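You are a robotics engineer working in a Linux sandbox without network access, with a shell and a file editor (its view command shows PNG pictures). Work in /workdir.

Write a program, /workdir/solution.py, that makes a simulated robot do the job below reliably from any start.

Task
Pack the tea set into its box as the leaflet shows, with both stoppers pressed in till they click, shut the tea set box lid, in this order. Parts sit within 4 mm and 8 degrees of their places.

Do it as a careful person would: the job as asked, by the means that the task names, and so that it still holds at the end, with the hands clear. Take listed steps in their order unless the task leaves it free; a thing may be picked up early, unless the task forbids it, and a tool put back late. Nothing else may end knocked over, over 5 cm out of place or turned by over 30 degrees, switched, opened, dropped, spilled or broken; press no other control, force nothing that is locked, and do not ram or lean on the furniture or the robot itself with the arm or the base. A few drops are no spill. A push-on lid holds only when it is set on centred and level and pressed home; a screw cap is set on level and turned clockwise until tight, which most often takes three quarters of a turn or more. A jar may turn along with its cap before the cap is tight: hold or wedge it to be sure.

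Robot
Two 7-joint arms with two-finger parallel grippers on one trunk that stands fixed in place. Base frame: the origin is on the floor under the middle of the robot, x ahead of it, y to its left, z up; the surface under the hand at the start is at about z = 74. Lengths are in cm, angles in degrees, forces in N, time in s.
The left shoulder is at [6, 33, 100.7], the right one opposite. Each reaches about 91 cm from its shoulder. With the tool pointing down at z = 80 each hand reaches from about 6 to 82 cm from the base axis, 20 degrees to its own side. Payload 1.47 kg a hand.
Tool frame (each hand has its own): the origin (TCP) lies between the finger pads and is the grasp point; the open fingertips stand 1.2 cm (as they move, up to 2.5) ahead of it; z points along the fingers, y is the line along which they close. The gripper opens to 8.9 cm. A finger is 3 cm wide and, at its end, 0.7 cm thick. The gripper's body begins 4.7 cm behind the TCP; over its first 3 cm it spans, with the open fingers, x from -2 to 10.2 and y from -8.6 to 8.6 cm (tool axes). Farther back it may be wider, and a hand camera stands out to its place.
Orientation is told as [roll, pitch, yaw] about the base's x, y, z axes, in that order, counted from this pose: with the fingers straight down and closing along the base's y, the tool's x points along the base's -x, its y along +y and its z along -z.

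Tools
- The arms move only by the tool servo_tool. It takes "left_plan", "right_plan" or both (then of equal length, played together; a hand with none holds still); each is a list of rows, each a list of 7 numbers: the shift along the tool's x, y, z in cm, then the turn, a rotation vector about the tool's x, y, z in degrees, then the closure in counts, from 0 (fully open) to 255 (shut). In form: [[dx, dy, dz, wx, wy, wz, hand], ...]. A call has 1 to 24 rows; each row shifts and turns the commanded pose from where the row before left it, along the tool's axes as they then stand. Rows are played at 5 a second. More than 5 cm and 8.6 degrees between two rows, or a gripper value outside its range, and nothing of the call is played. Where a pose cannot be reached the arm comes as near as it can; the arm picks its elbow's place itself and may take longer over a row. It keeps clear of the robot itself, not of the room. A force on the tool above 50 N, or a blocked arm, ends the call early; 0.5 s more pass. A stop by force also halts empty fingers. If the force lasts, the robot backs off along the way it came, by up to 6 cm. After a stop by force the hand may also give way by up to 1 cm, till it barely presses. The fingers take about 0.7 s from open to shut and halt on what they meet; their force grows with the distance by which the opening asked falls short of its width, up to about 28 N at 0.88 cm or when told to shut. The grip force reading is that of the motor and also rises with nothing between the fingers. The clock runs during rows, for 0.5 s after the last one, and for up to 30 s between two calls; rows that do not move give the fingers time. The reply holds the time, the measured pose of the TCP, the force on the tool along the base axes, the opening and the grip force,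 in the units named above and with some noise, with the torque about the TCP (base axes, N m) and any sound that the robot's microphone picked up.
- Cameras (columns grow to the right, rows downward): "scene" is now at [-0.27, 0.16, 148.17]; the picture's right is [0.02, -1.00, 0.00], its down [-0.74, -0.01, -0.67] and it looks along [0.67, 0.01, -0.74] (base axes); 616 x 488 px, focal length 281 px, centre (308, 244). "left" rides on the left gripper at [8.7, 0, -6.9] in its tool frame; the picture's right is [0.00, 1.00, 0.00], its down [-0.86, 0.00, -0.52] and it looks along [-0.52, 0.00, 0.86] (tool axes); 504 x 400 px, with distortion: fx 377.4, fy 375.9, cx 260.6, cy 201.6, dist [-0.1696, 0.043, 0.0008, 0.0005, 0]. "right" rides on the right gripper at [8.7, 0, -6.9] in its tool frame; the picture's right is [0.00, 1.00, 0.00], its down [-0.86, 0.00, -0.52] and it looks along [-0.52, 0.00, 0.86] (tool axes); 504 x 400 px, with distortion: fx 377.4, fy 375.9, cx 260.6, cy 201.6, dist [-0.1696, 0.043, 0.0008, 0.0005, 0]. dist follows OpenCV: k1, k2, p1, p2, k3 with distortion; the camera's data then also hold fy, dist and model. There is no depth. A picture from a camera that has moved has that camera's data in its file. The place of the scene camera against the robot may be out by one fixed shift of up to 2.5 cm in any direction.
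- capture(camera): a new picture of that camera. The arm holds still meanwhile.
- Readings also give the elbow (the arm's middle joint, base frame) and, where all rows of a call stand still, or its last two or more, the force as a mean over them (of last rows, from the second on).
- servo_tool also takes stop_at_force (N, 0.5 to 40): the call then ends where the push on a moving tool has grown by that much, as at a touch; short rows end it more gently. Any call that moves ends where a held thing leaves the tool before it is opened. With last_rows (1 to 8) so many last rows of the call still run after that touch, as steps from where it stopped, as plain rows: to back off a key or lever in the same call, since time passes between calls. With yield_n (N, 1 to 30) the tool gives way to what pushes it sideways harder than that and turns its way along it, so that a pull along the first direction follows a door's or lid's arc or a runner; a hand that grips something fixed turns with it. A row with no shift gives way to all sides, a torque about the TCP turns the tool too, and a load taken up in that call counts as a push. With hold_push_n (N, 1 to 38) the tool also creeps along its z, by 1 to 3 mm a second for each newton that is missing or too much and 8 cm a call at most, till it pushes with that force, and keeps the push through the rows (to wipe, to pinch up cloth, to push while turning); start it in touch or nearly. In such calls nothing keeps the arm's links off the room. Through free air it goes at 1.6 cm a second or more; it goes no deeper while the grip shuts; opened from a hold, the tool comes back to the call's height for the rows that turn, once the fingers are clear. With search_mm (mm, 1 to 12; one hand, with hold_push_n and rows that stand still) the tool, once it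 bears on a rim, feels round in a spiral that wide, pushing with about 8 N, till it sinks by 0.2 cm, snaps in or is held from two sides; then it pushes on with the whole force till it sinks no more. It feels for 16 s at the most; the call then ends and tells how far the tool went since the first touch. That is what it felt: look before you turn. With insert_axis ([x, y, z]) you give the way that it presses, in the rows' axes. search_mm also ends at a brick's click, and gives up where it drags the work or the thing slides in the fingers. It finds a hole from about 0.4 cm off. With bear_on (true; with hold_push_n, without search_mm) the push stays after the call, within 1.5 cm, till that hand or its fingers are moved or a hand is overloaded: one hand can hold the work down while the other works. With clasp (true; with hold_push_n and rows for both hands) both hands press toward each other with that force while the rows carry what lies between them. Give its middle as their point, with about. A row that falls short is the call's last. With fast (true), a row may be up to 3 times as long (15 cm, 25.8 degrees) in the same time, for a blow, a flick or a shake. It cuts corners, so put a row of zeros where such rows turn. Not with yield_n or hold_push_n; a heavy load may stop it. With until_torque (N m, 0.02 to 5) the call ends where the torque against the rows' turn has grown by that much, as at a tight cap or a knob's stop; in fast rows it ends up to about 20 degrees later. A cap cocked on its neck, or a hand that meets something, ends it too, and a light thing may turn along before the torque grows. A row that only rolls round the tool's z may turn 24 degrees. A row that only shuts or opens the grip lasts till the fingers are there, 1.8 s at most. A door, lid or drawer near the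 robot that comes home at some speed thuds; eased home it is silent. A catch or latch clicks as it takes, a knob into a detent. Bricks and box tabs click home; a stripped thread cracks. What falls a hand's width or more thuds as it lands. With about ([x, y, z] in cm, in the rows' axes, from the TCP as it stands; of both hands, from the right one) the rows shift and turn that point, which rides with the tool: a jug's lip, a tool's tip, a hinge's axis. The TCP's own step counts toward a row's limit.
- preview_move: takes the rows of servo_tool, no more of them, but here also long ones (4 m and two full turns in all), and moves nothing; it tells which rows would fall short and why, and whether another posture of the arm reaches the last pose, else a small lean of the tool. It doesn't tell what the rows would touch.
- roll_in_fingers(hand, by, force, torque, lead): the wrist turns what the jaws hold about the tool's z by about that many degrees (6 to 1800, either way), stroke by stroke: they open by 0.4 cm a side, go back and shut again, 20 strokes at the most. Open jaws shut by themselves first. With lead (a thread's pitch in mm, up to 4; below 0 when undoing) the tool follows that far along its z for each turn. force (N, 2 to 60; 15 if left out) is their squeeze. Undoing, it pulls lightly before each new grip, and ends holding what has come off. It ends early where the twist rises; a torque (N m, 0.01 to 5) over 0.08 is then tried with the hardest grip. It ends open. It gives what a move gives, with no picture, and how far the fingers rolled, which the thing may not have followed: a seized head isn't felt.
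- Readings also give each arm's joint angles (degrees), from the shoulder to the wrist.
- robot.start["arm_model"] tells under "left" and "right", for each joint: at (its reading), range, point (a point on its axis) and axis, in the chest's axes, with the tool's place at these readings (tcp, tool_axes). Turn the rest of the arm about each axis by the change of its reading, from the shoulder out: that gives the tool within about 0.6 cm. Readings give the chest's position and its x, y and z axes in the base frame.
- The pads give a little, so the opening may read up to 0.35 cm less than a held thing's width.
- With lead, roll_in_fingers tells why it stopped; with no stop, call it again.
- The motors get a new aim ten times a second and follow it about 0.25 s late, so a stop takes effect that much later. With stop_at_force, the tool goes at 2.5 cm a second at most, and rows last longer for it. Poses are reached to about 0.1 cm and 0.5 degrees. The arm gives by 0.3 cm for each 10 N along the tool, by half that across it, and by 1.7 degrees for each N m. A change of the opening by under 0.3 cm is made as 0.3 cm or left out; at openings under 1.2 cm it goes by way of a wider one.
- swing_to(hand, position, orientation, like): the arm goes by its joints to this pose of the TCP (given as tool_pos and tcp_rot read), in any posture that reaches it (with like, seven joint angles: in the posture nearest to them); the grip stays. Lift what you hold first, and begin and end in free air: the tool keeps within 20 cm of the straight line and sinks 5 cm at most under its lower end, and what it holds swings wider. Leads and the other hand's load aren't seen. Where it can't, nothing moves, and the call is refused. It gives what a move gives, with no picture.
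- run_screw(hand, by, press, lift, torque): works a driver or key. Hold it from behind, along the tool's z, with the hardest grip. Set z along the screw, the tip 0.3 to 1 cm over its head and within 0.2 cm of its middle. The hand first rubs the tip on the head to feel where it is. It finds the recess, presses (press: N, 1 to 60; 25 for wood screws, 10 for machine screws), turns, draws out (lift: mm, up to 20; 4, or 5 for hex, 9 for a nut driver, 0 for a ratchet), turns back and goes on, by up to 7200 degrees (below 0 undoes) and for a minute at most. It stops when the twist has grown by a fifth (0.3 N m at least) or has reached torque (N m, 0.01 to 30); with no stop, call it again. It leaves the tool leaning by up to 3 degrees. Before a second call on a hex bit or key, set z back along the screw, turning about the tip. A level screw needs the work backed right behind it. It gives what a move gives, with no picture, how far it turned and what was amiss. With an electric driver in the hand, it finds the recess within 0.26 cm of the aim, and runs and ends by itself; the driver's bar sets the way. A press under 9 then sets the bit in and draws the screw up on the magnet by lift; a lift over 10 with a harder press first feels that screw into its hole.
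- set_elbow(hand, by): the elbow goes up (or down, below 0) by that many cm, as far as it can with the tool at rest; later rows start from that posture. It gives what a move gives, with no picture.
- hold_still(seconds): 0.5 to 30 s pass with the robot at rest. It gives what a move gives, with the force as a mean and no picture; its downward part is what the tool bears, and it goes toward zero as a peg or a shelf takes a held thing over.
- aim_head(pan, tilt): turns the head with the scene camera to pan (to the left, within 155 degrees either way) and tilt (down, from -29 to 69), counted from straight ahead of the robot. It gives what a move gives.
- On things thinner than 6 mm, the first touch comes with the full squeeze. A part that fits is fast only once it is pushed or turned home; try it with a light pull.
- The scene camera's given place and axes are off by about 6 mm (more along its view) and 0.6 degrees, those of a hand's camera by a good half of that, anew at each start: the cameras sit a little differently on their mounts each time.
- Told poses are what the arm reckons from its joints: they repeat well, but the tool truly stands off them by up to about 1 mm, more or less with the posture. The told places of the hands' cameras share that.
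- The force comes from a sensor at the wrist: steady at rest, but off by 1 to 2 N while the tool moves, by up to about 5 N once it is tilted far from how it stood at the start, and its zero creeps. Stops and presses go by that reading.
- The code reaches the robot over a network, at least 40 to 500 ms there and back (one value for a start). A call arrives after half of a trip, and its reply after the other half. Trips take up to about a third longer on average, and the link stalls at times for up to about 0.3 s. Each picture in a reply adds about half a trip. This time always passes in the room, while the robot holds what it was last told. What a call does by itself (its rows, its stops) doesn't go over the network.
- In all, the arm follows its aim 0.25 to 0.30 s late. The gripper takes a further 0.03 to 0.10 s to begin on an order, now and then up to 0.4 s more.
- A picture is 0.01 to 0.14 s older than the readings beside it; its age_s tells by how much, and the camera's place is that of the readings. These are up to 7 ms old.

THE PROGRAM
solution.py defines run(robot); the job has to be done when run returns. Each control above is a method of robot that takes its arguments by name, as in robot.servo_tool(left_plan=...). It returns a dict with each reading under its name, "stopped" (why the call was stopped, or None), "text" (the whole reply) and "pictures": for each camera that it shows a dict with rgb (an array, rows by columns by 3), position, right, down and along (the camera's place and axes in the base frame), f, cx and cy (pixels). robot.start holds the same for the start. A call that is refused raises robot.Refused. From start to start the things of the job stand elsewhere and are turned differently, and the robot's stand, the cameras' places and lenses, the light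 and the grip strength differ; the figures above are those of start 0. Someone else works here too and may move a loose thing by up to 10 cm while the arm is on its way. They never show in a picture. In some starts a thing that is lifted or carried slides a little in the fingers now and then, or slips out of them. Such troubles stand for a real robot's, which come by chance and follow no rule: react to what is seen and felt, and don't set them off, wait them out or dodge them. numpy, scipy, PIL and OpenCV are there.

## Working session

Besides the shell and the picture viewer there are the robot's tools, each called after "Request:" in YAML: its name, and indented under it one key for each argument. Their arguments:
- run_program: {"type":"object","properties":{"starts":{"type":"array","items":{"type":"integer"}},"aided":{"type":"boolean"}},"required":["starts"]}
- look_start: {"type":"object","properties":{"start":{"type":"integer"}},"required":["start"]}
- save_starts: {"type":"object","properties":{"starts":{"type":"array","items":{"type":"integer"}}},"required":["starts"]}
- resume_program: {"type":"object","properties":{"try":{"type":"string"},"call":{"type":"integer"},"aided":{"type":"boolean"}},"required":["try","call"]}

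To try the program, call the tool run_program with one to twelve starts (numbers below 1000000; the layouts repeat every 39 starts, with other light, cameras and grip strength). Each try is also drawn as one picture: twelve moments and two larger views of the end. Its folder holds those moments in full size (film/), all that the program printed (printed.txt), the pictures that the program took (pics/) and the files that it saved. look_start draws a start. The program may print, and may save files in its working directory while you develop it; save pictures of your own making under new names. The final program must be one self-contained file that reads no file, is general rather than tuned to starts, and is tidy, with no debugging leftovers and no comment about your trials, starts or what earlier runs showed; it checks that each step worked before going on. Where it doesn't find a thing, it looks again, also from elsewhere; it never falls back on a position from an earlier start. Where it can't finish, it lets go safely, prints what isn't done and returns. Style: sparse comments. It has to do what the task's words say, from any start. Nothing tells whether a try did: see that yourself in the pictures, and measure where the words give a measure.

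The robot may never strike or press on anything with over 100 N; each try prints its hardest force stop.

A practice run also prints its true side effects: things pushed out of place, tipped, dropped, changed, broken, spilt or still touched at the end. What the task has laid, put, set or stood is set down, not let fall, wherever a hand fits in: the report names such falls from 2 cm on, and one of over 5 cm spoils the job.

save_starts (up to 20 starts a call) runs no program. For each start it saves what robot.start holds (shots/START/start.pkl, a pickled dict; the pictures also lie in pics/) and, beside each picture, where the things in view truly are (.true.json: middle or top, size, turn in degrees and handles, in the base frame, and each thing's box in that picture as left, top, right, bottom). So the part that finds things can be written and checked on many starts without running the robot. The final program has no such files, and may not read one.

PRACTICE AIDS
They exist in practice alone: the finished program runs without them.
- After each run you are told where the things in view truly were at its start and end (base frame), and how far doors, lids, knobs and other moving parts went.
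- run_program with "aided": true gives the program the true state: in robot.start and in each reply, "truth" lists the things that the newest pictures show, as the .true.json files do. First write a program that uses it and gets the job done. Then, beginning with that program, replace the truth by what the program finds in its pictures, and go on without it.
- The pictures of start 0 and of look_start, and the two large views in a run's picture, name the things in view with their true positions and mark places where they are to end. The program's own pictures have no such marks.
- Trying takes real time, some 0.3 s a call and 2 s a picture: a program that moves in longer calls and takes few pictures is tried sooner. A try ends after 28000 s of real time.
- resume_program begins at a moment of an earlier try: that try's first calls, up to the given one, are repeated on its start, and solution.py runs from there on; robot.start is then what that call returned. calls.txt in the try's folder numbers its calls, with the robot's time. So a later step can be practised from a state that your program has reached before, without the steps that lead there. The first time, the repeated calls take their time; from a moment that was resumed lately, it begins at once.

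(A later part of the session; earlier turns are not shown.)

```bash
cd /workdir; ls -la --time-style=full-iso runs/005_start0 | head; cat > dev/lay.py <<'E'
import json,numpy as np,sys,pickle
def things(s):
    th={}
    for c in ('scene','left','right'):
        for t in json.load(open(f'/workdir/shots/{s}/pics/000_{c}.true.json'))['things']:
            th[(t['name'],tuple(t.get('centre',t.get('top',[0]))))]=t
    return list(th.values())
if __name__=='__main__':
  for s in [0,39,78,1,40,7,46,15,54]:
    print(s,[(t['name'][-6:],t['centre'],t['yaw']) for t in things(s)[:4]])
  names={}
  for s in range(39):
    T=things(s)
    for t in T:
        names.setdefault(t['name'],set()).add(str((t.get('size'),t.get('foot_top_z'),t.get('tilt'))))
        if 'size' not in t: print(s,t)
    b=T[0]; pot=[t for t in T if t['name']=='celadon pot']
    far=max((min(np.hypot(t['centre'][0]-6,t['centre'][1]-y) for y in(33,-33)),t['name']) for t in T if 'size' in t)
    print(s,b['centre'][:2],b['yaw'],'pot',[(p['centre'][:2],p['yaw']) for p in pot],'far %.0f %s'%far)
  for k,v in names.items(): print(k,v)
E
python3 dev/lay.py
```

```text
total 1292
drwxr-xr-x 4 agent agent    4096 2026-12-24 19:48:09.432041301 +0000 .
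drwxr-xr-x 5 agent agent    4096 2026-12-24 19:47:07.524039039 +0000 ..
-rw-r--r-- 1 agent agent     949 1970-01-01 00:00:00.000000000 +0000 calls.txt
drwxr-xr-x 2 agent agent    4096 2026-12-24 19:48:09.388041300 +0000 film
-rw-r--r-- 1 agent agent 1290729 1970-01-01 00:00:00.000000000 +0000 film.png
drwxr-xr-x 2 agent agent    4096 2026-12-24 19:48:00.996900271 +0000 pics
-rw-r--r-- 1 agent agent    2790 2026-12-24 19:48:00.232040965 +0000 printed.txt
-rw-r--r-- 1 agent agent    2690 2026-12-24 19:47:07.533651008 +0000 solution.py
0 [('et box', [56.5, 5.6, 75.8], -88.0), ('on pot', [64.1, 32.8, 76.4], -117.0), ('itcher', [69.2, -37.2, 76.6], 175.0), ('rainer', [40.4, -30.1, 75.2], 56.0)]
39 [('et box', [56.5, 5.6, 75.8], -88.0), ('on pot', [64.1, 32.8, 76.4], -117.0), ('itcher', [69.2, -37.2, 76.6], 175.0), ('rainer', [40.4, -30.1, 75.2], 56.0)]
78 [('et box', [56.5, 5.6, 75.8], -88.0), ('on pot', [64.1, 32.8, 76.4], -117.0), ('itcher', [69.2, -37.2, 76.6], 175.0), ('rainer', [40.4, -30.1, 75.2], 56.0)]
1 [('et box', [45.1, -5.3, 75.8], -90.0), ('on pot', [64.2, 17.1, 76.4], 40.0), ('ot lid', [50.9, 24.6, 75.4], -2.0), ('itcher', [51.0, -31.0, 76.6], -63.0)]
40 [('et box', [45.1, -5.3, 75.8], -90.0), ('on pot', [64.2, 17.1, 76.4], 40.0), ('ot lid', [50.9, 24.6, 75.4], -2.0), ('itcher', [51.0, -31.0, 76.6], -63.0)]
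7 [('et box', [59.7, 6.1, 75.8], 91.0), ('on pot', [69.4, 42.2, 76.4], -11.0), ('ot lid', [75.6, 30.9, 75.4], 167.0), ('itcher', [35.6, -24.4, 76.6], 148.0)]
46 [('et box', [59.7, 6.1, 75.8], 91.0), ('on pot', [69.4, 42.2, 76.4], -11.0), ('ot lid', [75.6, 30.9, 75.4], 167.0), ('itcher', [35.6, -24.4, 76.6], 148.0)]
15 [('et box', [71.9, 11.3, 75.8], 1.0), ('on pot', [60.8, 35.7, 76.4], 95.0), ('ot lid', [46.4, 14.5, 75.4], -75.0), ('itcher', [41.0, -35.7, 76.6], -74.0)]
54 [('et box', [71.9, 11.3, 75.8], 1.0), ('on pot', [60.8, 35.7, 76.4], 95.0), ('ot lid', [46.4, 14.6, 75.4], -75.0), ('itcher', [41.0, -35.6, 76.6], -74.0)]
0 [56.5, 5.6] -88.0 pot [([64.1, 32.8], -117.0)] far 78 small caddy
1 [45.1, -5.3] -90.0 pot [([64.2, 17.1], 40.0)] far 61 clay tea pet
2 [46.8, -1.5] -91.0 pot [([65.6, 35.8], 66.0)] far 60 celadon pot
3 [70.0, 4.5] -94.0 pot [([86.0, 35.2], -88.0)] far 80 celadon pot
4 [66.1, -5.8] -91.0 pot [([86.5, 33.0], -74.0)] far 80 celadon pot
5 [63.7, 9.3] -91.0 pot [([79.8, 41.4], -126.0)] far 74 celadon pot
6 [55.0, -1.0] -90.0 pot [([80.2, 22.2], -146.0)] far 75 celadon pot
7 [59.7, 6.1] 91.0 pot [([69.4, 42.2], -11.0)] far 70 celadon pot lid
8 [61.1, -1.0] 6.0 pot [([56.9, 33.2], -99.0)] far 64 tea set box
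9 [57.5, 14.1] -84.0 pot [([69.9, 49.6], -159.0)] far 74 celadon cup
10 [51.8, 8.2] -91.0 pot [([66.0, 42.2], -90.0)] far 75 small caddy
11 [65.5, 3.0] -95.0 pot [([70.2, 39.4], 163.0)] far 72 bamboo scoop
12 [54.8, -5.7] -91.0 pot [([67.3, 28.3], 92.0)] far 67 bamboo scoop
13 [58.4, -3.2] -88.0 pot [([62.8, 26.0], 127.0)] far 70 small caddy
14 [60.0, 14.0] -90.0 pot [([81.3, 32.4], -18.0)] far 78 bamboo scoop
15 [71.9, 11.3] 1.0 pot [([60.8, 35.7], 95.0)] far 69 tea set box
16 [50.0, -1.0] -90.0 pot [([68.7, 24.3], -87.0)] far 66 celadon pitcher
17 [59.1, 8.8] -86.0 pot [([59.6, 36.7], -97.0)] far 64 celadon pot lid
18 [69.5, 8.0] -88.0 pot [([72.0, 32.9], -173.0)] far 68 tea set box
19 [58.6, 5.0] 175.0 pot [([68.5, 27.2], 50.0)] far 64 celadon strainer
20 [56.2, 6.4] -175.0 pot [([82.6, 29.7], -79.0)] far 77 celadon pot
21 [46.8, 7.6] -88.0 pot [([68.0, 38.8], -157.0)] far 62 celadon pot
22 [45.8, -6.7] -89.0 pot [([55.9, 29.2], -87.0)] far 70 celadon cup
23 [45.4, 9.2] -89.0 pot [([65.2, 44.0], -42.0)] far 63 small caddy
24 [62.7, 1.0] -85.0 pot [([61.3, 31.9], -39.0)] far 65 tea set box
25 [60.0, 4.0] -90.0 pot [([86.0, 34.2], -166.0)] far 85 bamboo scoop
26 [72.0, -0.9] -91.0 pot [([72.7, 32.5], 60.0)] far 73 tea set box
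27 {'name': 'tea set box lid', 'centre': [61.7, 9.0, 87.3], 'handles': [[62.5, 9.0, 99.8]], 'moves': 'turns', 'axis': [-0.07, 1.0, 0.0], 'pivot': [55.0, 8.5, 77.7], 'now': 108.0, 'shut_open': [0.0, 108.0], 'box': [283, 189, 535, 374]}
27 [43.8, 7.7] -86.0 pot [([52.6, 45.9], -97.0)] far 56 celadon strainer
28 [45.9, -6.6] -93.0 pot [([60.2, 23.6], 110.0)] far 59 bamboo scoop
29 [50.0, -1.0] -90.0 pot [([73.7, 30.4], 27.0)] far 68 celadon pot
30 [58.1, -1.0] -95.0 pot [([73.7, 31.2], -111.0)] far 68 celadon pot
31 {'name': 'tea set box lid', 'centre': [62.8, 32.3, 87.3], 'handles': [[62.8, 33.2, 99.8]], 'moves': 'turns', 'axis': [-0.99, 0.1, 0.0], 'pivot': [62.1, 25.7, 77.7], 'now': 108.0, 'shut_open': [0.0, 108.0], 'box': [431, 157, 535, 403]}
31 [60.9, 14.5] -6.0 pot [] far 65 bamboo scoop
32 [55.0, 9.0] -90.0 pot [([61.9, 41.3], -69.0)] far 74 celadon cup
33 [63.2, -2.1] -95.0 pot [([79.6, 27.5], -106.0)] far 74 celadon pot
34 [50.7, 14.1] -90.0 pot [([67.1, 47.3], 100.0)] far 68 small caddy
35 [50.3, 13.2] -92.0 pot [([75.9, 31.3], -138.0)] far 70 celadon pot
36 [60.0, 14.0] -90.0 pot [([66.9, 42.0], -113.0)] far 79 celadon pot lid
37 [69.0, 10.2] -93.0 pot [([76.4, 44.9], -95.0)] far 79 celadon cup
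38 [58.8, -8.5] -89.0 pot [([68.4, 30.4], -36.0)] far 72 celadon pot lid
tea set box {'([36.4, 22.4, 3.7], [74.0, 77.7], 0)'}
celadon pot {'([10.3, 7.2, 4.8], [74.0, 78.8], 0)'}
celadon pitcher {'([5.8, 5.8, 5.2], [74.0, 79.2], 0)'}
celadon strainer {'([5.9, 5.9, 2.4], [74.0, 76.4], 0)'}
small caddy {'([5.5, 5.5, 5.0], [74.0, 79.0], 0)'}
celadon cup {'([5.1, 5.1, 2.9], [74.0, 76.9], 0)'}
clay tea pet {'([4.1, 4.1, 2.8], [74.0, 76.8], 0)'}
clay lid rest {'([3.4, 3.4, 2.6], [74.0, 76.6], 0)'}
bamboo scoop {'([11.0, 3.0, 1.5], [74.0, 75.5], 0)'}
caddy stopper {'([4.1, 4.1, 2.2], [74.0, 76.2], 0)'}
celadon pot lid {'([4.0, 4.0, 2.7], [74.0, 76.7], 0)'}
tea set box lid {'(None, None, None)'}
```

```bash
cd /workdir/dev; cat > ortho.py <<'E'
from cam import *
P='/workdir/runs/005_start0/pics/'
cs=[load(P+n+'_left') for n in ('053','055','058')]
a=np.radians(-88);c0=np.array([56.5,5.6])
S=40
u,v=np.meshgrid(np.arange(-20,20,1/S),np.arange(13,-13,-1/S))
W=np.stack([c0[0]+u*np.cos(a)-v*np.sin(a),c0[1]+u*np.sin(a)+v*np.cos(a),0*u+77.6],-1)
ims=[]
for c in cs:
    m=c.proj(W).astype(np.float32); ims.append(cv2.remap(c.rgb,m[...,0],m[...,1],cv2.INTER_CUBIC)[...,::-1].copy())
im=ims[0]
for x in range(-20,20,1): cv2.line(im,((x+20)*S,0),((x+20)*S,im.shape[0]),(255,0,0) if x%5==0 else (200,200,200),1)
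for y in range(-13,13,1): cv2.line(im,(0,(13-y)*S),(im.shape[1],(13-y)*S),(255,0,0) if y%5==0 else (200,200,200),1)
cv2.imwrite('v.png',im)
E
python3 ortho.py
```

```text
(no output)
```

View /workdir/dev/v.png

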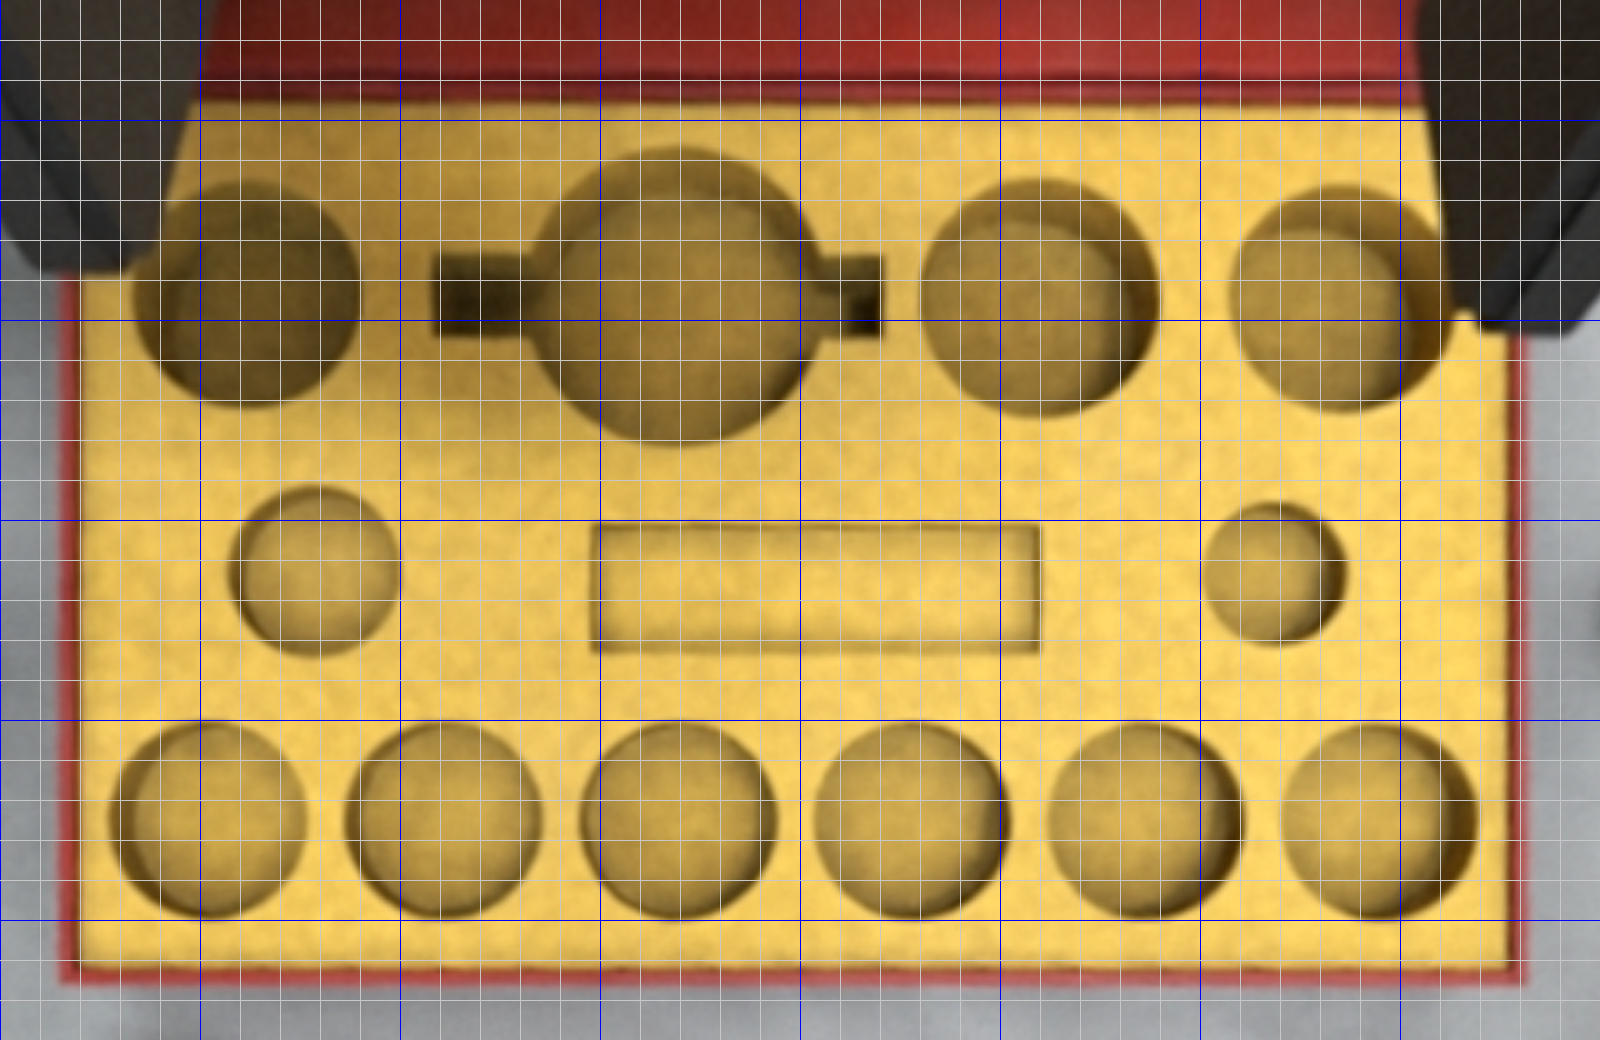

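```bash
cd /workdir/dev; cat > kin.py <<'E'
import numpy as np
from scipy.spatial.transform import Rotation as Rot
DOWN=np.diag([-1.,1,-1])
def rot_of(rpy): return Rot.from_euler('xyz',rpy,degrees=True).as_matrix()@DOWN
def rpy_of(R): return Rot.from_matrix(R@DOWN).as_euler('xyz',degrees=True)
def tool_rot(yaw,tilt=0.):
    """tilt>0 raises the camera"""
    return rot_of([0,tilt,yaw])
def skew(a): return np.array([[0,-a[2],a[1]],[a[2],0,-a[0]],[-a[1],a[0],0]])
class Kin:
    def __init__(s,start,side):
        m=start['arm_model'][side]
        C=np.array(start['chest axes'],float).T; c=np.array(start['chest position'],float)
        s.side=side
        s.at=np.radians(m['at']); s.lim=np.radians(m['range'])
        s.pts=np.array(m['point'])@C.T+c
        ax=np.array(m['axis'])@C.T; s.ax=ax/np.linalg.norm(ax,axis=1)[:,None]
        s.K=np.array([skew(a) for a in s.ax]); s.K2=s.K@s.K
        s.tcp=C@np.array(m['tcp'])+c
        u,_,vt=np.linalg.svd(C@np.array(m['tool_axes']).T); s.R=u@vt
    def fk(s,q):
        q=np.atleast_2d(q); d=q-s.at; n=len(q)
        R=np.broadcast_to(np.eye(3),(n,3,3)); t=np.zeros((n,3))
        P=np.empty((n,7,3)); A=np.empty((n,7,3))
        for i in range(7):
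            P[:,i]=R@s.pts[i]+t; A[:,i]=R@s.ax[i]
            R=R@(np.eye(3)+np.sin(d[:,i])[:,None,None]*s.K[i]+(1-np.cos(d[:,i]))[:,None,None]*s.K2[i])
            t=P[:,i]-R@s.pts[i]
        return R@s.tcp+t,R@s.R,P,A
    def seed(s,p,R):
        sg=s.ax[0][2]
        w=p-R[:,:,2]*24.7-s.pts[0]
        az=np.arctan2(w[:,1],np.maximum(w[:,0],5))
        r=np.clip(np.hypot(w[:,0],w[:,1])-7.6,12,62)
        q=np.zeros((len(p),7)); q[:,0]=az*sg
        q[:,1]=np.radians(np.interp(r,[12,30,45,55,62],[-50,-5,22,45,68]))
        q[:,3]=np.radians(np.interp(r,[12,30,45,55,62],[5,35,68,100,135]))
        return q
    def ik(s,p,R,q,iters=40,pref=None):
        q=np.array(np.atleast_2d(q),float); p=np.atleast_2d(p); R=R.reshape(-1,3,3)
        for it in range(iters):
            t,Q,P,A=s.fk(q)
            e=np.c_[(p-t)/30,Rot.from_matrix(R@Q.transpose(0,2,1)).as_rotvec()]
            J=np.concatenate([np.cross(A,t[:,None]-P)/30,A],2).transpose(0,2,1)
            Ji=J.transpose(0,2,1)@np.linalg.inv(J@J.transpose(0,2,1)+1e-3*np.eye(6))
            d=(Ji@e[...,None])[...,0]
            if pref is not None and it<iters-6:
                z=np.zeros_like(q); z[:,2]=0.5*(pref-q[:,2])
                d+=z-(Ji@(J@z[...,None]))[...,0]
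            d*=np.minimum(1,0.5/(np.abs(d).max(1)+1e-9))[:,None]
            q+=d
        t,Q,P,A=s.fk(q)
        err=np.linalg.norm(p-t,axis=1)+30*np.linalg.norm(Rot.from_matrix(R@Q.transpose(0,2,1)).as_rotvec(),axis=1)
        return (q+np.pi)%(2*np.pi)-np.pi,err
if __name__=='__main__':
    import pickle
    np.set_printoptions(precision=1,suppress=True,linewidth=150)
    st=pickle.load(open('/workdir/shots/0/start.pkl','rb'))
    for side in ('left','right'):
        k=Kin(st,side)
        t,Q,P,A=k.fk(np.zeros(7)); print(t,Q,P,A,sep='\n')
    k=Kin(st,'left')
    print(k.fk(np.radians([175.4,-72.2,-92.3,60.9,-60.0,104.4,-120.5]))[0],[56.27,-0.86,90.85])
    print(k.fk(np.radians([50.4,-74.1,-75.4,166.5,-85.7,62.5,-138.3]))[0],[37.45,38.06,83.81])
E
python3 kin.py
```

```text
[[ -4.1  33.  188.9]]
[[[-1.  0.  0.]
  [-0. -1.  0.]
  [ 0.  0.  1.]]]
[[[  6.   33.  100.7]
  [  6.   33.  100.7]
  [  6.   33.  130. ]
  [ 11.3  33.  130. ]
  [  3.5  33.  164.3]
  [  3.5  33.  164.3]
  [ -4.1  33.  173.9]]]
[[[ 0.  0. -1.]
  [-0.  1.  0.]
  [ 0. -0. -1.]
  [-0.  1.  0.]
  [ 0.  0. -1.]
  [-0.  1.  0.]
  [-0. -0. -1.]]]
[[ -4.1 -33.  188.9]]
[[[-1.  0.  0.]
  [-0. -1.  0.]
  [ 0.  0.  1.]]]
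[[[  6.  -33.  100.7]
  [  6.  -33.  100.7]
  [  6.  -33.  130. ]
  [ 11.2 -33.  130. ]
  [  3.5 -33.  164.3]
  [  3.5 -33.  164.3]
  [ -4.1 -33.  174. ]]]
[[[ 0.  0.  1.]
  [ 0.  1.  0.]
  [-0. -0.  1.]
  [-0.  1. -0.]
  [ 0.  0.  1.]
  [ 0.  1. -0.]
  [ 0.  0.  1.]]]
[[56.2 -0.9 90.8]] [56.27, -0.86, 90.85]
[[37.5 38.1 83.9]] [37.45, 38.06, 83.81]
```

```bash
cd /workdir/dev; python3 - <<'E'
s=open('kin.py').read()
a=s.index("    def seed"); b=s.index("    def ik")
s=s[:a]+'''    def seed(s,p,R):
        sg=s.ax[0][2]; z=R[:,:,2]
        w=p-z*24.7-s.pts[0]
        az=np.arctan2(w[:,1],np.maximum(w[:,0],3))
        out=np.c_[np.cos(az),np.sin(az),0*az]
        side=np.c_[-np.sin(az),np.cos(az),0*az]
        lean=np.arctan2((z*out).sum(1),-z[:,2])
        r=np.hypot(w[:,0],w[:,1])-7.6*np.cos(lean); h=w[:,2]-7.6*np.sin(lean)
        a,b=29.77,35.12; d=np.clip(np.hypot(r,h),14,64)
        q=np.zeros((len(p),7)); q[:,0]=az*sg
        q[:,1]=np.arctan2(r,h)-np.arccos((a*a+d*d-b*b)/(2*a*d))-0.177
        q[:,3]=np.pi-np.arccos((a*a+b*b-d*d)/(2*a*b))+0.4
        q[:,5]=np.pi-lean-q[:,1]-q[:,3]
        Q=s.fk(q)[1]; M=Q.transpose(0,2,1)@R
        q[:,6]=np.arctan2(M[:,1,0]-M[:,0,1],M[:,0,0]+M[:,1,1])*np.sign(s.ax[6]@s.R[:,2])
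        return q
'''+s[b:s.index("if __name__")]+'''
if __name__=='__main__':
    import pickle,time
    np.set_printoptions(precision=1,suppress=True,linewidth=150)
    st=pickle.load(open('/workdir/shots/0/start.pkl','rb'))
    for side in ('left','right'):
        k=Kin(st,side)
        C=[([60,20,80],180,0),([60,-20,80],90,0),([30,20,77],-90,0),([86,35,77],180,30),([75,20,76],90,45),([40,10,110],150,20),([25,33,76],180,0)]
        p=np.array([c[0] for c in C],float);R=np.array([tool_rot(*c[1:]) for c in C])
        t=time.time();q0=k.seed(p,R); q,e=k.ik(p,R,q0,20,0.); print(time.time()-t)
        print(np.c_[np.degrees(q0),np.degrees(q),e])
'''
open('kin.py','w').write(s)
E
python3 kin.py
```

```text
0.007620096206665039
[[  13.5   28.5    0.   107.6    0.    44.    13.5   13.5   28.5    0.   107.5    0.    44.    13.5    0. ]
 [  44.5   66.2    0.    42.     0.    71.8  -45.5   44.4   66.2    0.1   42.    -0.1   71.2  -45.5    4.2]
 [  28.4  -11.     0.   168.8    0.    22.2  118.4   28.4  -10.9   -0.   168.8    0.    22.2  118.4    0. ]
 [  -1.7   65.     0.    60.8    0.    24.2   -1.5   -1.6   65.1    0.2   60.6    1.4   24.3   -2.8    0. ]
 [  -3.7   67.2    0.    57.8    0.    58.7  -95.2   -2.5   66.9    1.1   55.2   48.1   68.9 -114.8    0. ]
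 [  35.1  -28.9    0.   128.9    0.    60.1    4.8   34.9  -28.9    0.1  128.9   -1.9   60.1    5.6    0. ]
 [  -0.   -20.6    0.   179.8    0.    20.8   -0.     0.   -28.6    0.  -175.     0.    23.7    0.     0. ]]
0.006659269332885742
[[ 44.5  66.2   0.   42.    0.   71.8  44.5  44.5  66.2  -0.   42.    0.   71.2  44.5   4.2]
 [ 13.5  28.5   0.  107.6   0.   44.  103.5  13.5  28.5  -0.  107.5  -0.   44.  103.6   0. ]
 [ 65.6  36.    0.  100.8   0.   43.2 -24.4  65.6  36.   -0.  100.8  -0.   43.2 -24.4   0. ]
 [ 45.1  72.9   0.   42.    0.   43.   41.   48.   73.3 -11.5  42.   -4.8  41.8  49.8  28.2]
 [ 45.6  71.3   0.   42.    0.  102.3 145.3  51.9  71.8 -12.5  42.   -9.3  97.1 135.7  33.4]
 [ 60.5  13.5   0.   80.7   0.   86.   90.6  60.4  13.5  -0.   80.6 -20.   86.3  91.7   0. ]
 [ 73.9  58.4   0.   62.5   0.   59.1  73.9  73.9  58.4  -0.   62.5  -0.   59.1  74.    0. ]]
```

```bash
cd /workdir; sed '/^if __name__/,$d' dev/kin.py > dev/k0.py; cat dev/k0.py dev/lib0.py > solution.py; cat >> solution.py <<'E'
np.set_printoptions(precision=2,suppress=True,linewidth=170)
LOG=[]
def show(b,h,tag=''):
    r=b.st; print(tag,r['clock'],r[h+'_tool_pos'],r[h+'_tcp_rot'],r[h+'_joint angles'],r[h+'_wrist_force'],r[h+'_opening'],r['stopped'])
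def swing(b,K,h,p,yaw,tilt=0,pref=0.):
    R=tool_rot(yaw,tilt); k=K[h]; P=np.array([p],float)
    q,e=k.ik(P,R[None],k.seed(P,R[None]),25,np.radians(pref))
    print('want',p,yaw,tilt,np.degrees(q[0]),e)
    try:
        b.st=b.r.swing_to(hand=h,position=list(map(float,p)),orientation=list(map(float,rpy_of(R))),like=list(map(float,np.degrees(q[0]))))
    except b.r.Refused as e: print('refused',e)
    show(b,h,'got')
    return R
def cap(b,h,tag):
    r=b.cap(h); LOG.append((tag,h,{k:v for k,v in b.st.items() if k.startswith(h)},r['pictures'][h]))
def touch(b,h,xy,z0,z1,R,g,tag):
    b.move(h,[*xy,z0],R,grip=g); b.move(h,[*xy,z0],R,grip=g)
    b.move(h,[*xy,z1],R,step=0.15,stop_at_force=3) if False else None
    rows=b.rows(h,[*xy,z1],R,step=(z0-z1)/23)
    b.st=b.r.servo_tool(**{h+'_plan':rows[:24]},stop_at_force=3); show(b,h,'touch '+tag)
    if tag=='table0': print(b.st['text'])
    b.move(h,[*xy,z0],R)
def run(robot):
    b=B(robot); K={h:Kin(robot.start,h) for h in ('left','right')}
    swing(b,K,'right',[35,-45,115],180)
    swing(b,K,'left',[35,35,115],180)
    print(b.st['text'])
    b.cap('scene')
    for h,sg in (('left',1),('right',-1)):
        for p,yaw,tilt in (([50,5,108],180,25),([52,5,108],90,20),([52,5,108],-90,20),([50,5+8*sg,95],180,10),([48,5-6*sg,92],135,10),([48,5,92],-135,10),([50,5,90],90,0),([50,5,90],-90,0),([45,5,92],40*sg,0)):
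            swing(b,K,h,p,yaw,tilt); cap(b,h,'box')
        R=swing(b,K,h,[48,5,100],180,0)
        if h=='left':
            a=np.radians(-88); W=lambda u,v:[56.5+u*np.cos(a)-v*np.sin(a),5.6+u*np.sin(a)+v*np.cos(a)]
            R=swing(b,K,h,[52,5,90],90,0)
            touch(b,h,W(-8,-1.5),82,79,R,255,'foam')
            for n,uv in (('cup',(-2.9,-7)),('scoop',(0.5,-1.3)),('pet',(-11.86,-.87)),('rest',(11.9,-.9)),('pot',(-2.9,5.9)),('pitcher',(6.1,5.9)),('caddy',(-13.6,5.9))):
                b.move(h,[*W(*uv),83],R)
                touch(b,h,W(*uv),80.3,76.5,R,255,n)
                b.move(h,[*W(*uv),83],R)
            b.move(h,[40,7,85],R)
            for g in (255,200,150,100,50,0):
                touch(b,h,[39,7],78,74.5,R,g,'table%d'%g)
                b.move(h,[39,7,85],R); cap(b,h,'fing%d'%g)
                b.cap('scene') if g in (0,255) else 0
        swing(b,K,h,[40,20*sg,110],180)
        swing(b,K,h,[35,45*sg,115],180)
    pickle.dump(LOG,open('log.pkl','wb'))
E
```

```text
(no output)
```

Request:
run_program:
  starts: [0]

```text
start 0: the program ran to its end; ended at 227 s after 131 calls; force stops 0; side effects: none; picture: runs/007_start0/film.png
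truly, at the start (base frame, cm): tea set box middle [56.5, 5.6, 75.8], turned -88.0 degrees; celadon pot middle [64.1, 32.8, 76.4], turned -117.0 degrees; celadon pitcher middle [69.2, -37.2, 76.6], turned 175.0 degrees; celadon strainer middle [40.4, -30.1, 75.2], turned 56.0 degrees; small caddy middle [83.7, 30.9, 76.5], turned 15.0 degrees; small caddy middle [57.8, -36.2, 76.5], turned 163.0 degrees; celadon cup middle [47.7, 43.6, 75.5], turned 175.0 degrees; celadon cup middle [52.0, 29.8, 75.5], turned -87.0 degrees; celadon cup middle [43.2, 30.6, 75.5], turned 148.0 degrees; celadon cup middle [38.8, -10.7, 75.5], turned 126.0 degrees; celadon cup middle [55.6, -19.6, 75.5], turned 71.0 degrees; celadon cup middle [43.1, -20.7, 75.5], turned -48.0 degrees; clay tea pet middle [39.6, 21.5, 75.4], turned 4.0 degrees; clay lid rest middle [43.4, -39.1, 75.3], turned -105.0 degrees; bamboo scoop middle [68.6, -21.6, 74.7], turned -62.0 degrees; caddy stopper middle [40.4, 41.1, 75.1], turned 120.0 degrees
truly, at the end (base frame, cm): tea set box middle [56.5, 5.6, 75.8], turned -88.0 degrees; celadon pot middle [64.1, 32.8, 76.4], turned -117.0 degrees; celadon pitcher middle [69.2, -37.2, 76.6], turned 175.0 degrees; celadon strainer middle [40.4, -30.1, 75.2], turned 56.0 degrees; small caddy middle [83.7, 30.9, 76.5], turned 15.0 degrees; small caddy middle [57.8, -36.2, 76.5], turned 163.0 degrees; celadon cup middle [47.7, 43.6, 75.5], turned 175.0 degrees; celadon cup middle [52.0, 29.8, 75.5], turned -87.0 degrees; celadon cup middle [43.2, 30.6, 75.5], turned 148.0 degrees; celadon cup middle [38.8, -10.7, 75.5], turned 126.0 degrees; celadon cup middle [55.6, -19.6, 75.5], turned 71.0 degrees; celadon cup middle [43.1, -20.7, 75.5], turned -48.0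 degrees; clay tea pet middle [39.6, 21.5, 75.4], turned 4.0 degrees; clay lid rest middle [43.4, -39.1, 75.3], turned -105.0 degrees; bamboo scoop middle [68.6, -21.6, 74.7], turned -62.0 degrees; caddy stopper middle [40.4, 41.1, 75.1], turned 120.0 degrees
-22.1] [0.2, -0.4, -0.9] 8.88 None
want [50, 5, 108] 180 25 [ 47.03   6.08  -0.01  97.9  -20.89  60.1   54.98] [0.]
got 193.1 [50.03, 4.93, 108.0] [0.2, 25.0, -179.9] [45.6, 6.1, 1.5, 97.8, -21.2, 60.3, 55.1] [0.2, -0.5, 0.3] 8.88 None
want [52, 5, 108] 90 20 [ 48.27  49.81  -8.47  25.04  -9.14 118.56 128.35] [1.6]
refused it found no way there; nothing moved
got 193.1 [50.03, 4.93, 108.0] [0.2, 25.0, -179.9] [45.6, 6.1, 1.5, 97.8, -21.2, 60.3, 55.1] [0.2, -0.5, 0.3] 8.88 None
want [52, 5, 108] -90 20 [ 33.53  13.95   0.01  85.43  17.64  70.14 -60.96] [0.]
got 197.4 [52.01, 4.96, 108.04] [-0.1, 20.1, -90.0] [30.9, 14.0, 3.0, 85.4, 17.0, 70.0, -60.6] [0.0, -0.4, -0.2] 8.88 None
want [50, -3, 95] 180 10 [ 36.36   7.13  -0.01 113.56  -7.56  51.47  40.67] [0.]
got 200.8 [50.01, -3.1, 94.98] [-0.1, 10.0, -179.9] [41.3, 7.0, -5.3, 113.8, -6.6, 51.3, 39.7] [0.0, -0.1, 0.2] 8.88 None
want [48, 11, 92] 135 10 [ 49.85  29.74  -0.02  84.54 -10.83  66.94  99.2 ] [0.]
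got 204.1 [47.92, 11.02, 91.94] [-0.1, 9.7, 135.0] [51.1, 29.6, -1.7, 84.8, -9.7, 66.6, 98.5] [-0.3, 0.3, -0.1] 8.88 None
want [48, 5, 92] -135 10 [ 41.97  14.02   0.   110.21   0.73  45.77  -3.48] [0.]
got 207.5 [47.99, 5.0, 91.97] [0.1, 10.2, -135.1] [39.8, 13.9, 2.4, 110.5, -0.2, 45.4, -2.8] [0.1, -0.1, 0.0] 8.88 None
want [50, 5, 90] 90 0 [ 40.82  24.71   0.    95.34  -0.    59.95 130.83] [0.]
got 211.5 [49.95, 5.01, 89.96] [0.0, 0.0, 90.1] [43.1, 24.7, -2.7, 95.4, 1.2, 59.9, 129.9] [-0.2, -0.1, 0.0] 8.88 None
want [50, 5, 90] -90 0 [ 40.81  24.68  -0.    95.37  -0.    59.94 -49.19] [0.]
got 216.4 [49.95, 4.99, 89.97] [0.0, 0.0, -89.9] [38.7, 24.6, 2.5, 95.5, -1.2, 59.8, -48.5] [-0.3, 0.0, 0.0] 8.88 None
want [45, 5, 92] -40 0 [ 44.25  16.55  -0.   103.78  -0.    59.67 -95.75] [0.]
got 218.7 [44.93, 4.99, 91.97] [0.2, -0.1, -39.9] [41.8, 16.3, 2.7, 104.3, -1.0, 59.2, -95.1] [-0.1, 0.0, -0.1] 8.88 None
want [48, 5, 100] 180 0 [42.14 17.88  0.   88.61  0.   73.51 42.15] [0.]
got 222.8 [48.0, 4.98, 100.01] [0.0, 0.0, -179.9] [44.3, 17.9, -2.7, 88.7, 0.8, 73.5, 41.5] [-0.1, -0.1, -0.1] 8.88 None
want [40, -20, 110] 180 0 [ 20.93 -21.77   0.   116.62   0.    85.15  20.93] [0.]
got 224.5 [39.98, -20.14, 110.04] [-0.1, 0.1, -179.9] [21.1, -22.0, -0.3, 116.8, -0.1, 85.1, 20.7] [-0.1, 0.0, 0.2] 8.88 None
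want [35, -45, 115] 180 0 [-22.49 -29.04  -0.   113.84   0.01  95.19 -22.48] [0.]
got 227.2 [35.0, -44.99, 115.01] [0.1, 0.0, -179.9] [-21.9, -29.0, -0.3, 113.8, -0.2, 95.2, -22.3] [-0.3, -0.2, 0.3] 8.88 None
```

```bash
cd /workdir/runs/007_start0; head -95 printed.txt | cut -c1-220; ls -la --time-style=full-iso . | head -12
```

```text
want [35, -45, 115] 180 0 [-22.49 -29.04  -0.   113.84   0.01  95.19 -22.48] [0.]
got 3.3 [34.96, -44.99, 115.05] [-0.2, 0.1, -180.0] [-21.6, -29.1, -0.7, 113.8, -0.1, 95.3, -22.3] [-0.1, -0.1, 0.0] 8.88 None
want [35, 35, 115] 180 0 [ -3.93 -33.24   0.   116.71   0.    96.53  -3.93] [0.]
got 6.8 [35.03, 34.99, 115.02] [0.2, -0.1, 179.9] [-3.4, -33.1, -0.4, 116.6, -0.1, 96.6, -3.9] [-0.1, -0.1, -0.1] 8.88 None
clock: 6.8
left_tool_pos: [35.03, 34.99, 115.02]
left_tcp_rot: [0.2, -0.1, 179.9]
left_wrist_force: [-0.1, -0.1, -0.1]
left_moment: [0.02, -0.03, 0.0]
left_opening: 8.88
left_grip_force: 0.1
left_joint angles: [-3.4, -33.1, -0.4, 116.6, -0.1, 96.6, -3.9]
left_elbow: [-5.59, 32.41, 128.12]
right_tool_pos: [34.98, -44.96, 115.06]
right_tcp_rot: [-0.1, 0.1, -179.8]
right_wrist_force: [-0.1, -0.1, -0.1]
right_moment: [0.01, 0.0, 0.01]
right_opening: 8.88
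right_grip_force: 0.1
right_joint angles: [-21.6, -29.1, -0.7, 113.8, -0.2, 95.3, -22.3]
right_elbow: [-3.01, -29.49, 128.89]
chest position: [0.0, 0.0, 100.7]
chest axes: [[1.0, 0.0, 0.0], [0.0, 1.0, 0.0], [0.0, 0.0, 1.0]]
head pan, tilt: [0.9, 48.2]
want [50, 5, 108] 180 25 [ 38.    -7.22   0.01 113.69 -18.56  54.8   46.26] [0.]
got 9.2 [49.99, 4.98, 107.96] [-0.4, 24.7, 180.0] [35.7, -7.0, 2.3, 113.3, -18.3, 55.3, 46.1] [-0.6, -1.0, 0.1] 8.88 None
want [52, 5, 108] 90 20 [ 23.97   4.16   0.01  97.27  19.28  71.19 -71.11] [0.]
got 12.9 [52.01, 4.97, 107.95] [0.1, 19.8, 90.2] [29.7, 4.3, -5.9, 97.2, 19.6, 71.3, -71.2] [-0.7, 0.4, 0.2] 8.88 None
want [52, 5, 108] -90 20 [ 38.81  24.62  -0.    65.61 -15.82 102.15 127.14] [0.]
got 18.2 [52.06, 5.02, 107.99] [-0.2, 20.0, -90.3] [41.0, 24.8, -3.3, 65.5, -14.5, 102.0, 126.0] [0.2, -0.5, -0.8] 8.88 None
want [50, 13, 95] 180 10 [ 26.08  -2.45  -0.   125.26  -5.86  48.34  29.63] [0.]
got 21.5 [49.95, 12.95, 95.01] [-0.1, 10.1, -179.9] [25.5, -2.5, 0.7, 125.4, -6.0, 48.3, 29.9] [-0.3, -0.4, -0.1] 8.88 None
want [48, -1, 92] 135 10 [ 38.66   9.45   0.   116.35   1.58  44.27  -7.38] [0.]
got 23.8 [48.01, -1.04, 92.0] [0.1, 9.8, 135.0] [37.3, 9.6, 1.4, 116.0, 1.3, 44.7, -7.1] [-0.3, -0.3, 0.1] 8.88 None
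want [48, 5, 92] -135 10 [ 37.5    8.45  -0.01 115.37 -12.06  55.45  89.28] [0.]
got 27.0 [48.03, 4.98, 91.99] [-0.1, 10.1, -135.0] [38.2, 8.6, -0.7, 115.2, -12.0, 55.6, 89.3] [-0.1, -0.6, -0.3] 8.88 None
want [50, 5, 90] 90 0 [ 32.49  13.69   0.   111.23   0.    55.08 -57.52] [0.]
got 31.3 [50.04, 4.99, 90.04] [0.1, 0.0, 89.9] [29.9, 13.8, 2.7, 111.1, -0.8, 55.2, -57.1] [-0.1, -0.3, -0.2] 8.88 None
want [50, 5, 90] -90 0 [ 32.47  13.69  -0.   111.22   0.    55.08 122.46] [0.]
got 36.2 [50.03, 4.98, 90.03] [0.1, -0.1, -90.2] [32.1, 13.6, 0.4, 111.3, -0.1, 54.9, 122.4] [-0.2, -0.1, -0.5] 8.88 None
want [45, 5, 92] 40 0 [  35.69    4.83    0.    119.26    0.     55.91 -104.32] [0.]
got 42.0 [44.98, 5.03, 92.01] [-0.1, 0.1, 40.1] [26.3, 4.8, 9.5, 119.3, -0.8, 55.9, -103.7] [-0.3, -0.1, -0.1] 8.88 None
want [48, 5, 100] 180 0 [ 33.7    5.6    0.   104.79   0.    69.6   33.69] [0.]
got 46.0 [47.98, 4.99, 100.03] [0.1, 0.1, -179.9] [29.4, 5.4, 4.5, 105.0, -0.4, 69.4, 34.1] [-0.1, -0.1, -0.4] 8.88 None
want [52, 5, 90] 90 0 [ 31.35  16.73   0.   107.     0.    56.27 -58.66] [0.]
got 48.9 [51.99, 5.06, 89.98] [0.2, -0.1, 90.3] [32.2, 16.8, -1.0, 106.9, 0.4, 56.5, -58.7] [0.1, -0.1, -0.2] 8.88 None
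touch foam 55.9 [54.72, 13.49, 79.82] [-0.2, 0.0, 90.2] [24.6, 23.8, -2.9, 115.6, 1.7, 40.5, -69.1] [0.0, 0.0, 0.2] 0.0 stopped in row 19 (left hand): the force on the tool changed by as much as was asked; the commanded 
touch cup 63.9 [49.36, 8.27, 78.31] [0.0, 0.0, 90.1] [29.7, 21.8, 0.1, 121.8, 0.0, 36.4, -60.1] [-0.3, -0.1, 0.2] 0.0 stopped in row 15 (left hand): the force on the tool changed by as much as was asked; the commanded po
touch scoop 71.7 [55.19, 5.07, 79.23] [-0.1, 0.0, 90.1] [28.8, 31.0, 0.9, 105.0, -0.7, 44.0, -59.8] [0.1, -0.2, 0.1] 0.0 stopped in row 9 (left hand): the force on the tool changed by as much as was asked; the commanded 
touch pet 82.1 [55.17, 17.39, 78.62] [-0.1, 0.0, 90.3] [18.2, 23.8, -0.6, 117.9, 0.4, 38.1, -72.4] [-0.3, 0.0, 0.2] 0.0 stopped in row 12 (left hand): the force on the tool changed by as much as was asked; the commanded 
touch rest 91.8 [56.09, -6.32, 78.64] [0.0, 0.0, 89.8] [34.4, 44.4, 5.0, 83.3, -4.4, 52.6, -49.5] [-0.1, -0.1, -0.3] 0.0 stopped in row 14 (left hand): the force on the tool changed by as much as was asked; the commanded
touch pot 104.2 [62.23, 8.64, 77.19] [0.1, 0.0, 90.2] [20.0, 41.2, 4.2, 91.3, -3.7, 47.6, -64.2] [0.2, -0.3, -0.1] 0.0 stopped in row 22 (left hand): the force on the tool changed by as much as was asked; the commanded p
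touch pitcher 115.0 [62.68, -0.35, 77.24] [0.1, 0.1, 90.3] [26.4, 50.1, 5.8, 75.6, -5.3, 54.6, -56.5] [0.0, 0.0, 0.0] 0.0 stopped in row 22 (left hand): the force on the tool changed by as much as was asked; the commande
touch caddy 126.7 [61.84, 19.42, 77.22] [0.0, 0.0, 90.0] [9.2, 34.7, 5.0, 102.7, -4.3, 42.7, -73.5] [0.1, -0.2, -0.2] 0.0 stopped in row 21 (left hand): the force on the tool changed by as much as was asked; the commande
touch table255 138.2 [38.97, 6.96, 76.42] [0.1, -0.3, 90.0] [23.1, 13.9, 14.5, 139.1, -7.7, 27.9, -46.0] [0.2, -0.3, -0.3] 0.0 stopped in row 13 (left hand): the force on the tool changed by as much as was asked; the com
touch table200 146.8 [39.11, 7.06, 76.52] [0.1, -0.1, 90.0] [22.2, 13.7, 15.1, 139.2, -7.6, 27.9, -46.4] [-0.1, -0.3, -0.2] 1.88 stopped in row 13 (left hand): the force on the tool changed by as much as was asked; the c
touch table150 154.8 [38.96, 7.0, 76.45] [-0.1, 0.0, 90.0] [21.7, 13.8, 15.8, 139.5, -8.2, 27.4, -45.7] [0.2, -0.4, -0.5] 3.68 stopped in row 12 (left hand): the force on the tool changed by as much as was asked; the com
touch table100 163.4 [39.07, 7.01, 76.21] [0.0, -0.1, 90.0] [21.0, 14.3, 16.2, 139.2, -8.8, 27.3, -45.4] [0.4, -0.3, -0.3] 5.4 stopped in row 14 (left hand): the force on the tool changed by as much as was asked; the com
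touch table50 172.4 [39.04, 6.98, 75.8] [0.0, -0.1, 90.0] [20.6, 15.1, 16.6, 139.2, -9.7, 26.7, -44.7] [0.4, -0.5, -0.8] 7.2 stopped in row 17 (left hand): the force on the tool changed by as much as was asked; the comma
touch table0 182.3 [39.0, 6.96, 75.21] [-0.1, -0.1, 90.0] [20.3, 16.1, 16.8, 139.2, -10.9, 25.7, -43.7] [-0.2, -0.7, -0.6] 8.88 stopped in row 20 (left hand): the force on the tool changed by as much as was asked; the co
clock: 182.3
left_tool_pos: [39.0, 6.96, 75.21]
left_tcp_rot: [-0.1, -0.1, 90.0]
left_wrist_force: [-0.2, -0.7, -0.6]
left_moment: [0.09, -0.01, 0.0]
left_opening: 8.88
left_grip_force: 0.0
left_joint angles: [20.3, 16.1, 16.8, 139.2, -10.9, 25.7, -43.7]
left_elbow: [17.59, 27.12, 127.49]
right_tool_pos: [34.96, -45.06, 114.95]
right_tcp_rot: [-0.1, 0.1, -179.8]
right_wrist_force: [-0.1, -0.1, -0.1]
right_moment: [0.02, -0.01, 0.01]
right_opening: 8.88
right_grip_force: 0.0
right_joint angles: [-21.5, -29.1, -0.8, 113.9, -0.2, 95.1, -22.4]
right_elbow: [-3.01, -29.49, 128.89]
left joints allow a turn about the tool's z of: [170.0, -270.0]
chest position: [0.0, 0.0, 100.7]
chest axes: [[1.0, 0.0, 0.0], [0.0, 1.0, 0.0], [0.0, 0.0, 1.0]]
head pan, tilt: [0.9, 48.2]
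stopped in row 20 (left hand): the force on the tool changed by as much as was asked; the commanded pose now lies on the row's line, as far along as the tool got
want [40, 20, 110] 180 0 [ 20.94 -21.74   0.   116.6    0.    85.13  20.93] [0.]
got 187.8 [39.96, 19.96, 110.04] [0.0, 0.2, 179.8] [20.5, -21.9, 0.5, 116.7, 0.1, 85.0, 20.7] [0.1, -0.5, -1.1] 8.88 None
want [35, 45, 115] 180 0 [-22.46 -29.02   0.   113.84   0.    95.17 -22.46] [0.]
got 189.8 [34.99, 45.02, 115.03] [0.0, 0.2, -179.8] [-21.8, -29.2, -0.5, 114.0, -0.2, 95.0, -22.1] [0.2, -0.4, -0.9] 8.88 None
want [50, 5, 108] 180 25 [ 47.03   6.08  -0.01  97.9  -20.89  60.1   54.98] [0.]
got 193.1 [50.03, 4.93, 108.0] [0.2, 25.0, -179.9] [45.6, 6.1, 1.5, 97.8, -21.2, 60.3, 55.1] [0.2, -0.5, 0.3] 8.88 None
want [52, 5, 108] 90 20 [ 48.27  49.81  -8.47  25.04  -9.14 118.56 128.35] [1.6]
refused it found no way there; nothing moved
got 193.1 [50.03, 4.93, 108.0] [0.2, 25.0, -179.9] [45.6, 6.1, 1.5, 97.8, -21.2, 60.3, 55.1] [0.2, -0.5, 0.3] 8.88 None
want [52, 5, 108] -90 20 [ 33.53  13.95   0.01  85.43  17.64  70.14 -60.96] [0.]
got 197.4 [52.01, 4.96, 108.04] [-0.1, 20.1, -90.0] [30.9, 14.0, 3.0, 85.4, 17.0, 70.0, -60.6] [0.0, -0.4, -0.2] 8.88 None
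want [50, -3, 95] 180 10 [ 36.36   7.13  -0.01 113.56  -7.56  51.47  40.67] [0.]
got 200.8 [50.01, -3.1, 94.98] [-0.1, 10.0, -179.9] [41.3, 7.0, -5.3, 113.8, -6.6, 51.3, 39.7] [0.0, -0.1, 0.2] 8.88 None
total 15476
drwxr-xr-x 4 agent agent     4096 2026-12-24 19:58:11.936063322 +0000 .
drwxr-xr-x 6 agent agent     4096 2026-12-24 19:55:17.664056953 +0000 ..
-rw-r--r-- 1 agent agent     2690 1970-01-01 00:00:00.000000000 +0000 calls.txt
drwxr-xr-x 2 agent agent     4096 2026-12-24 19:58:11.888063321 +0000 film
-rw-r--r-- 1 agent agent  1266993 1970-01-01 00:00:00.000000000 +0000 film.png
-rw-r--r-- 1 agent agent 14536032 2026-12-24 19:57:55.956062738 +0000 log.pkl
drwxr-xr-x 2 agent agent     4096 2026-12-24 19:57:51.365744823 +0000 pics
-rw-r--r-- 1 agent agent    11145 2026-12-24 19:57:55.944614470 +0000 printed.txt
-rw-r--r-- 1 agent agent     6886 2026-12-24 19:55:17.672229533 +0000 solution.py
```

View /workdir/runs/007_start0/film.png

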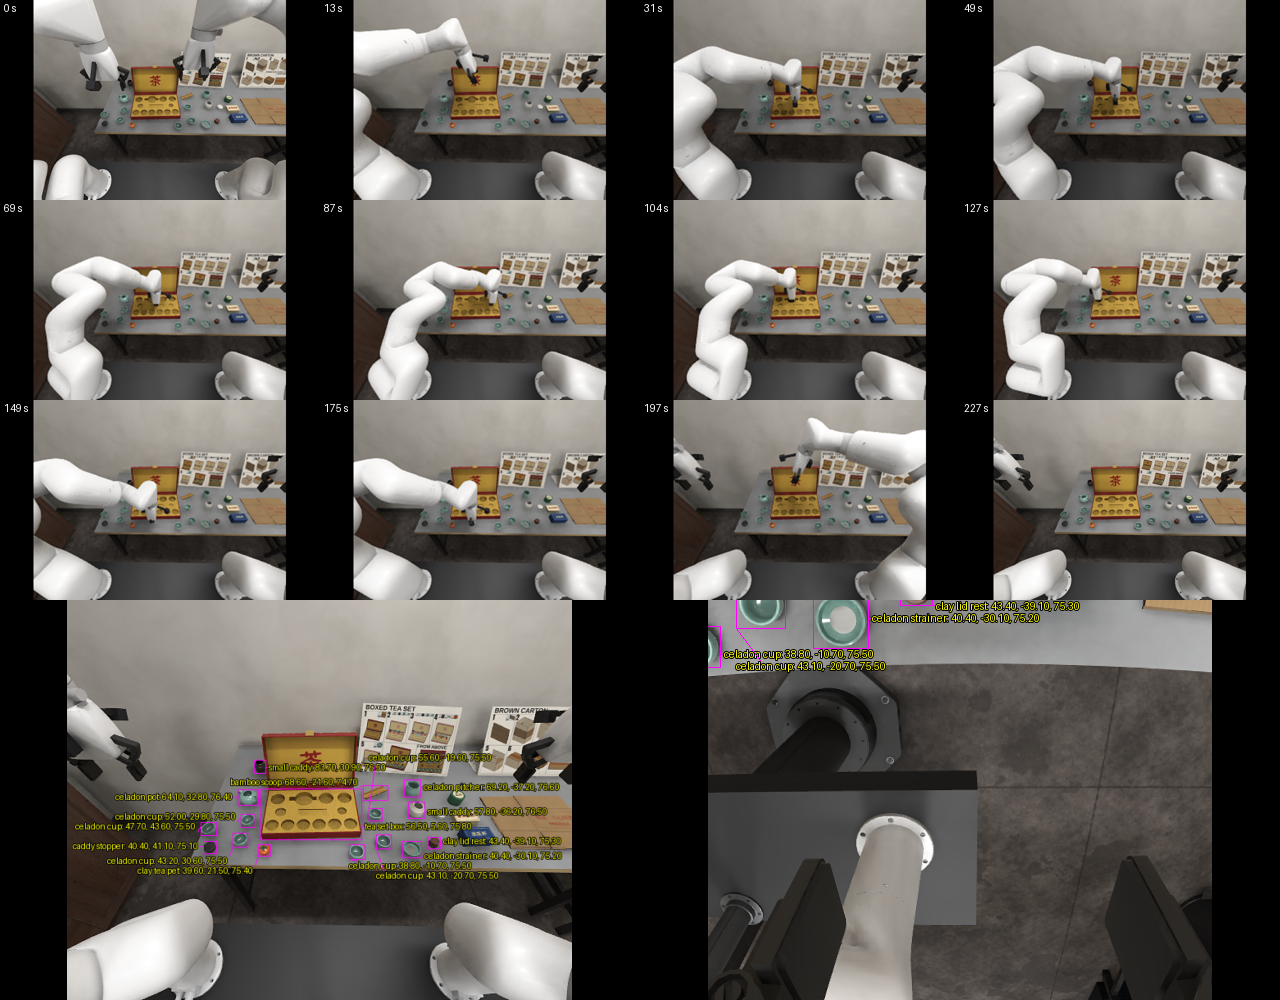

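```bash
cd /workdir; python3 dev/mk.py 007 5 0.78 1:10 10 12 13 14 15 16 18:27 
```

```text
27
```

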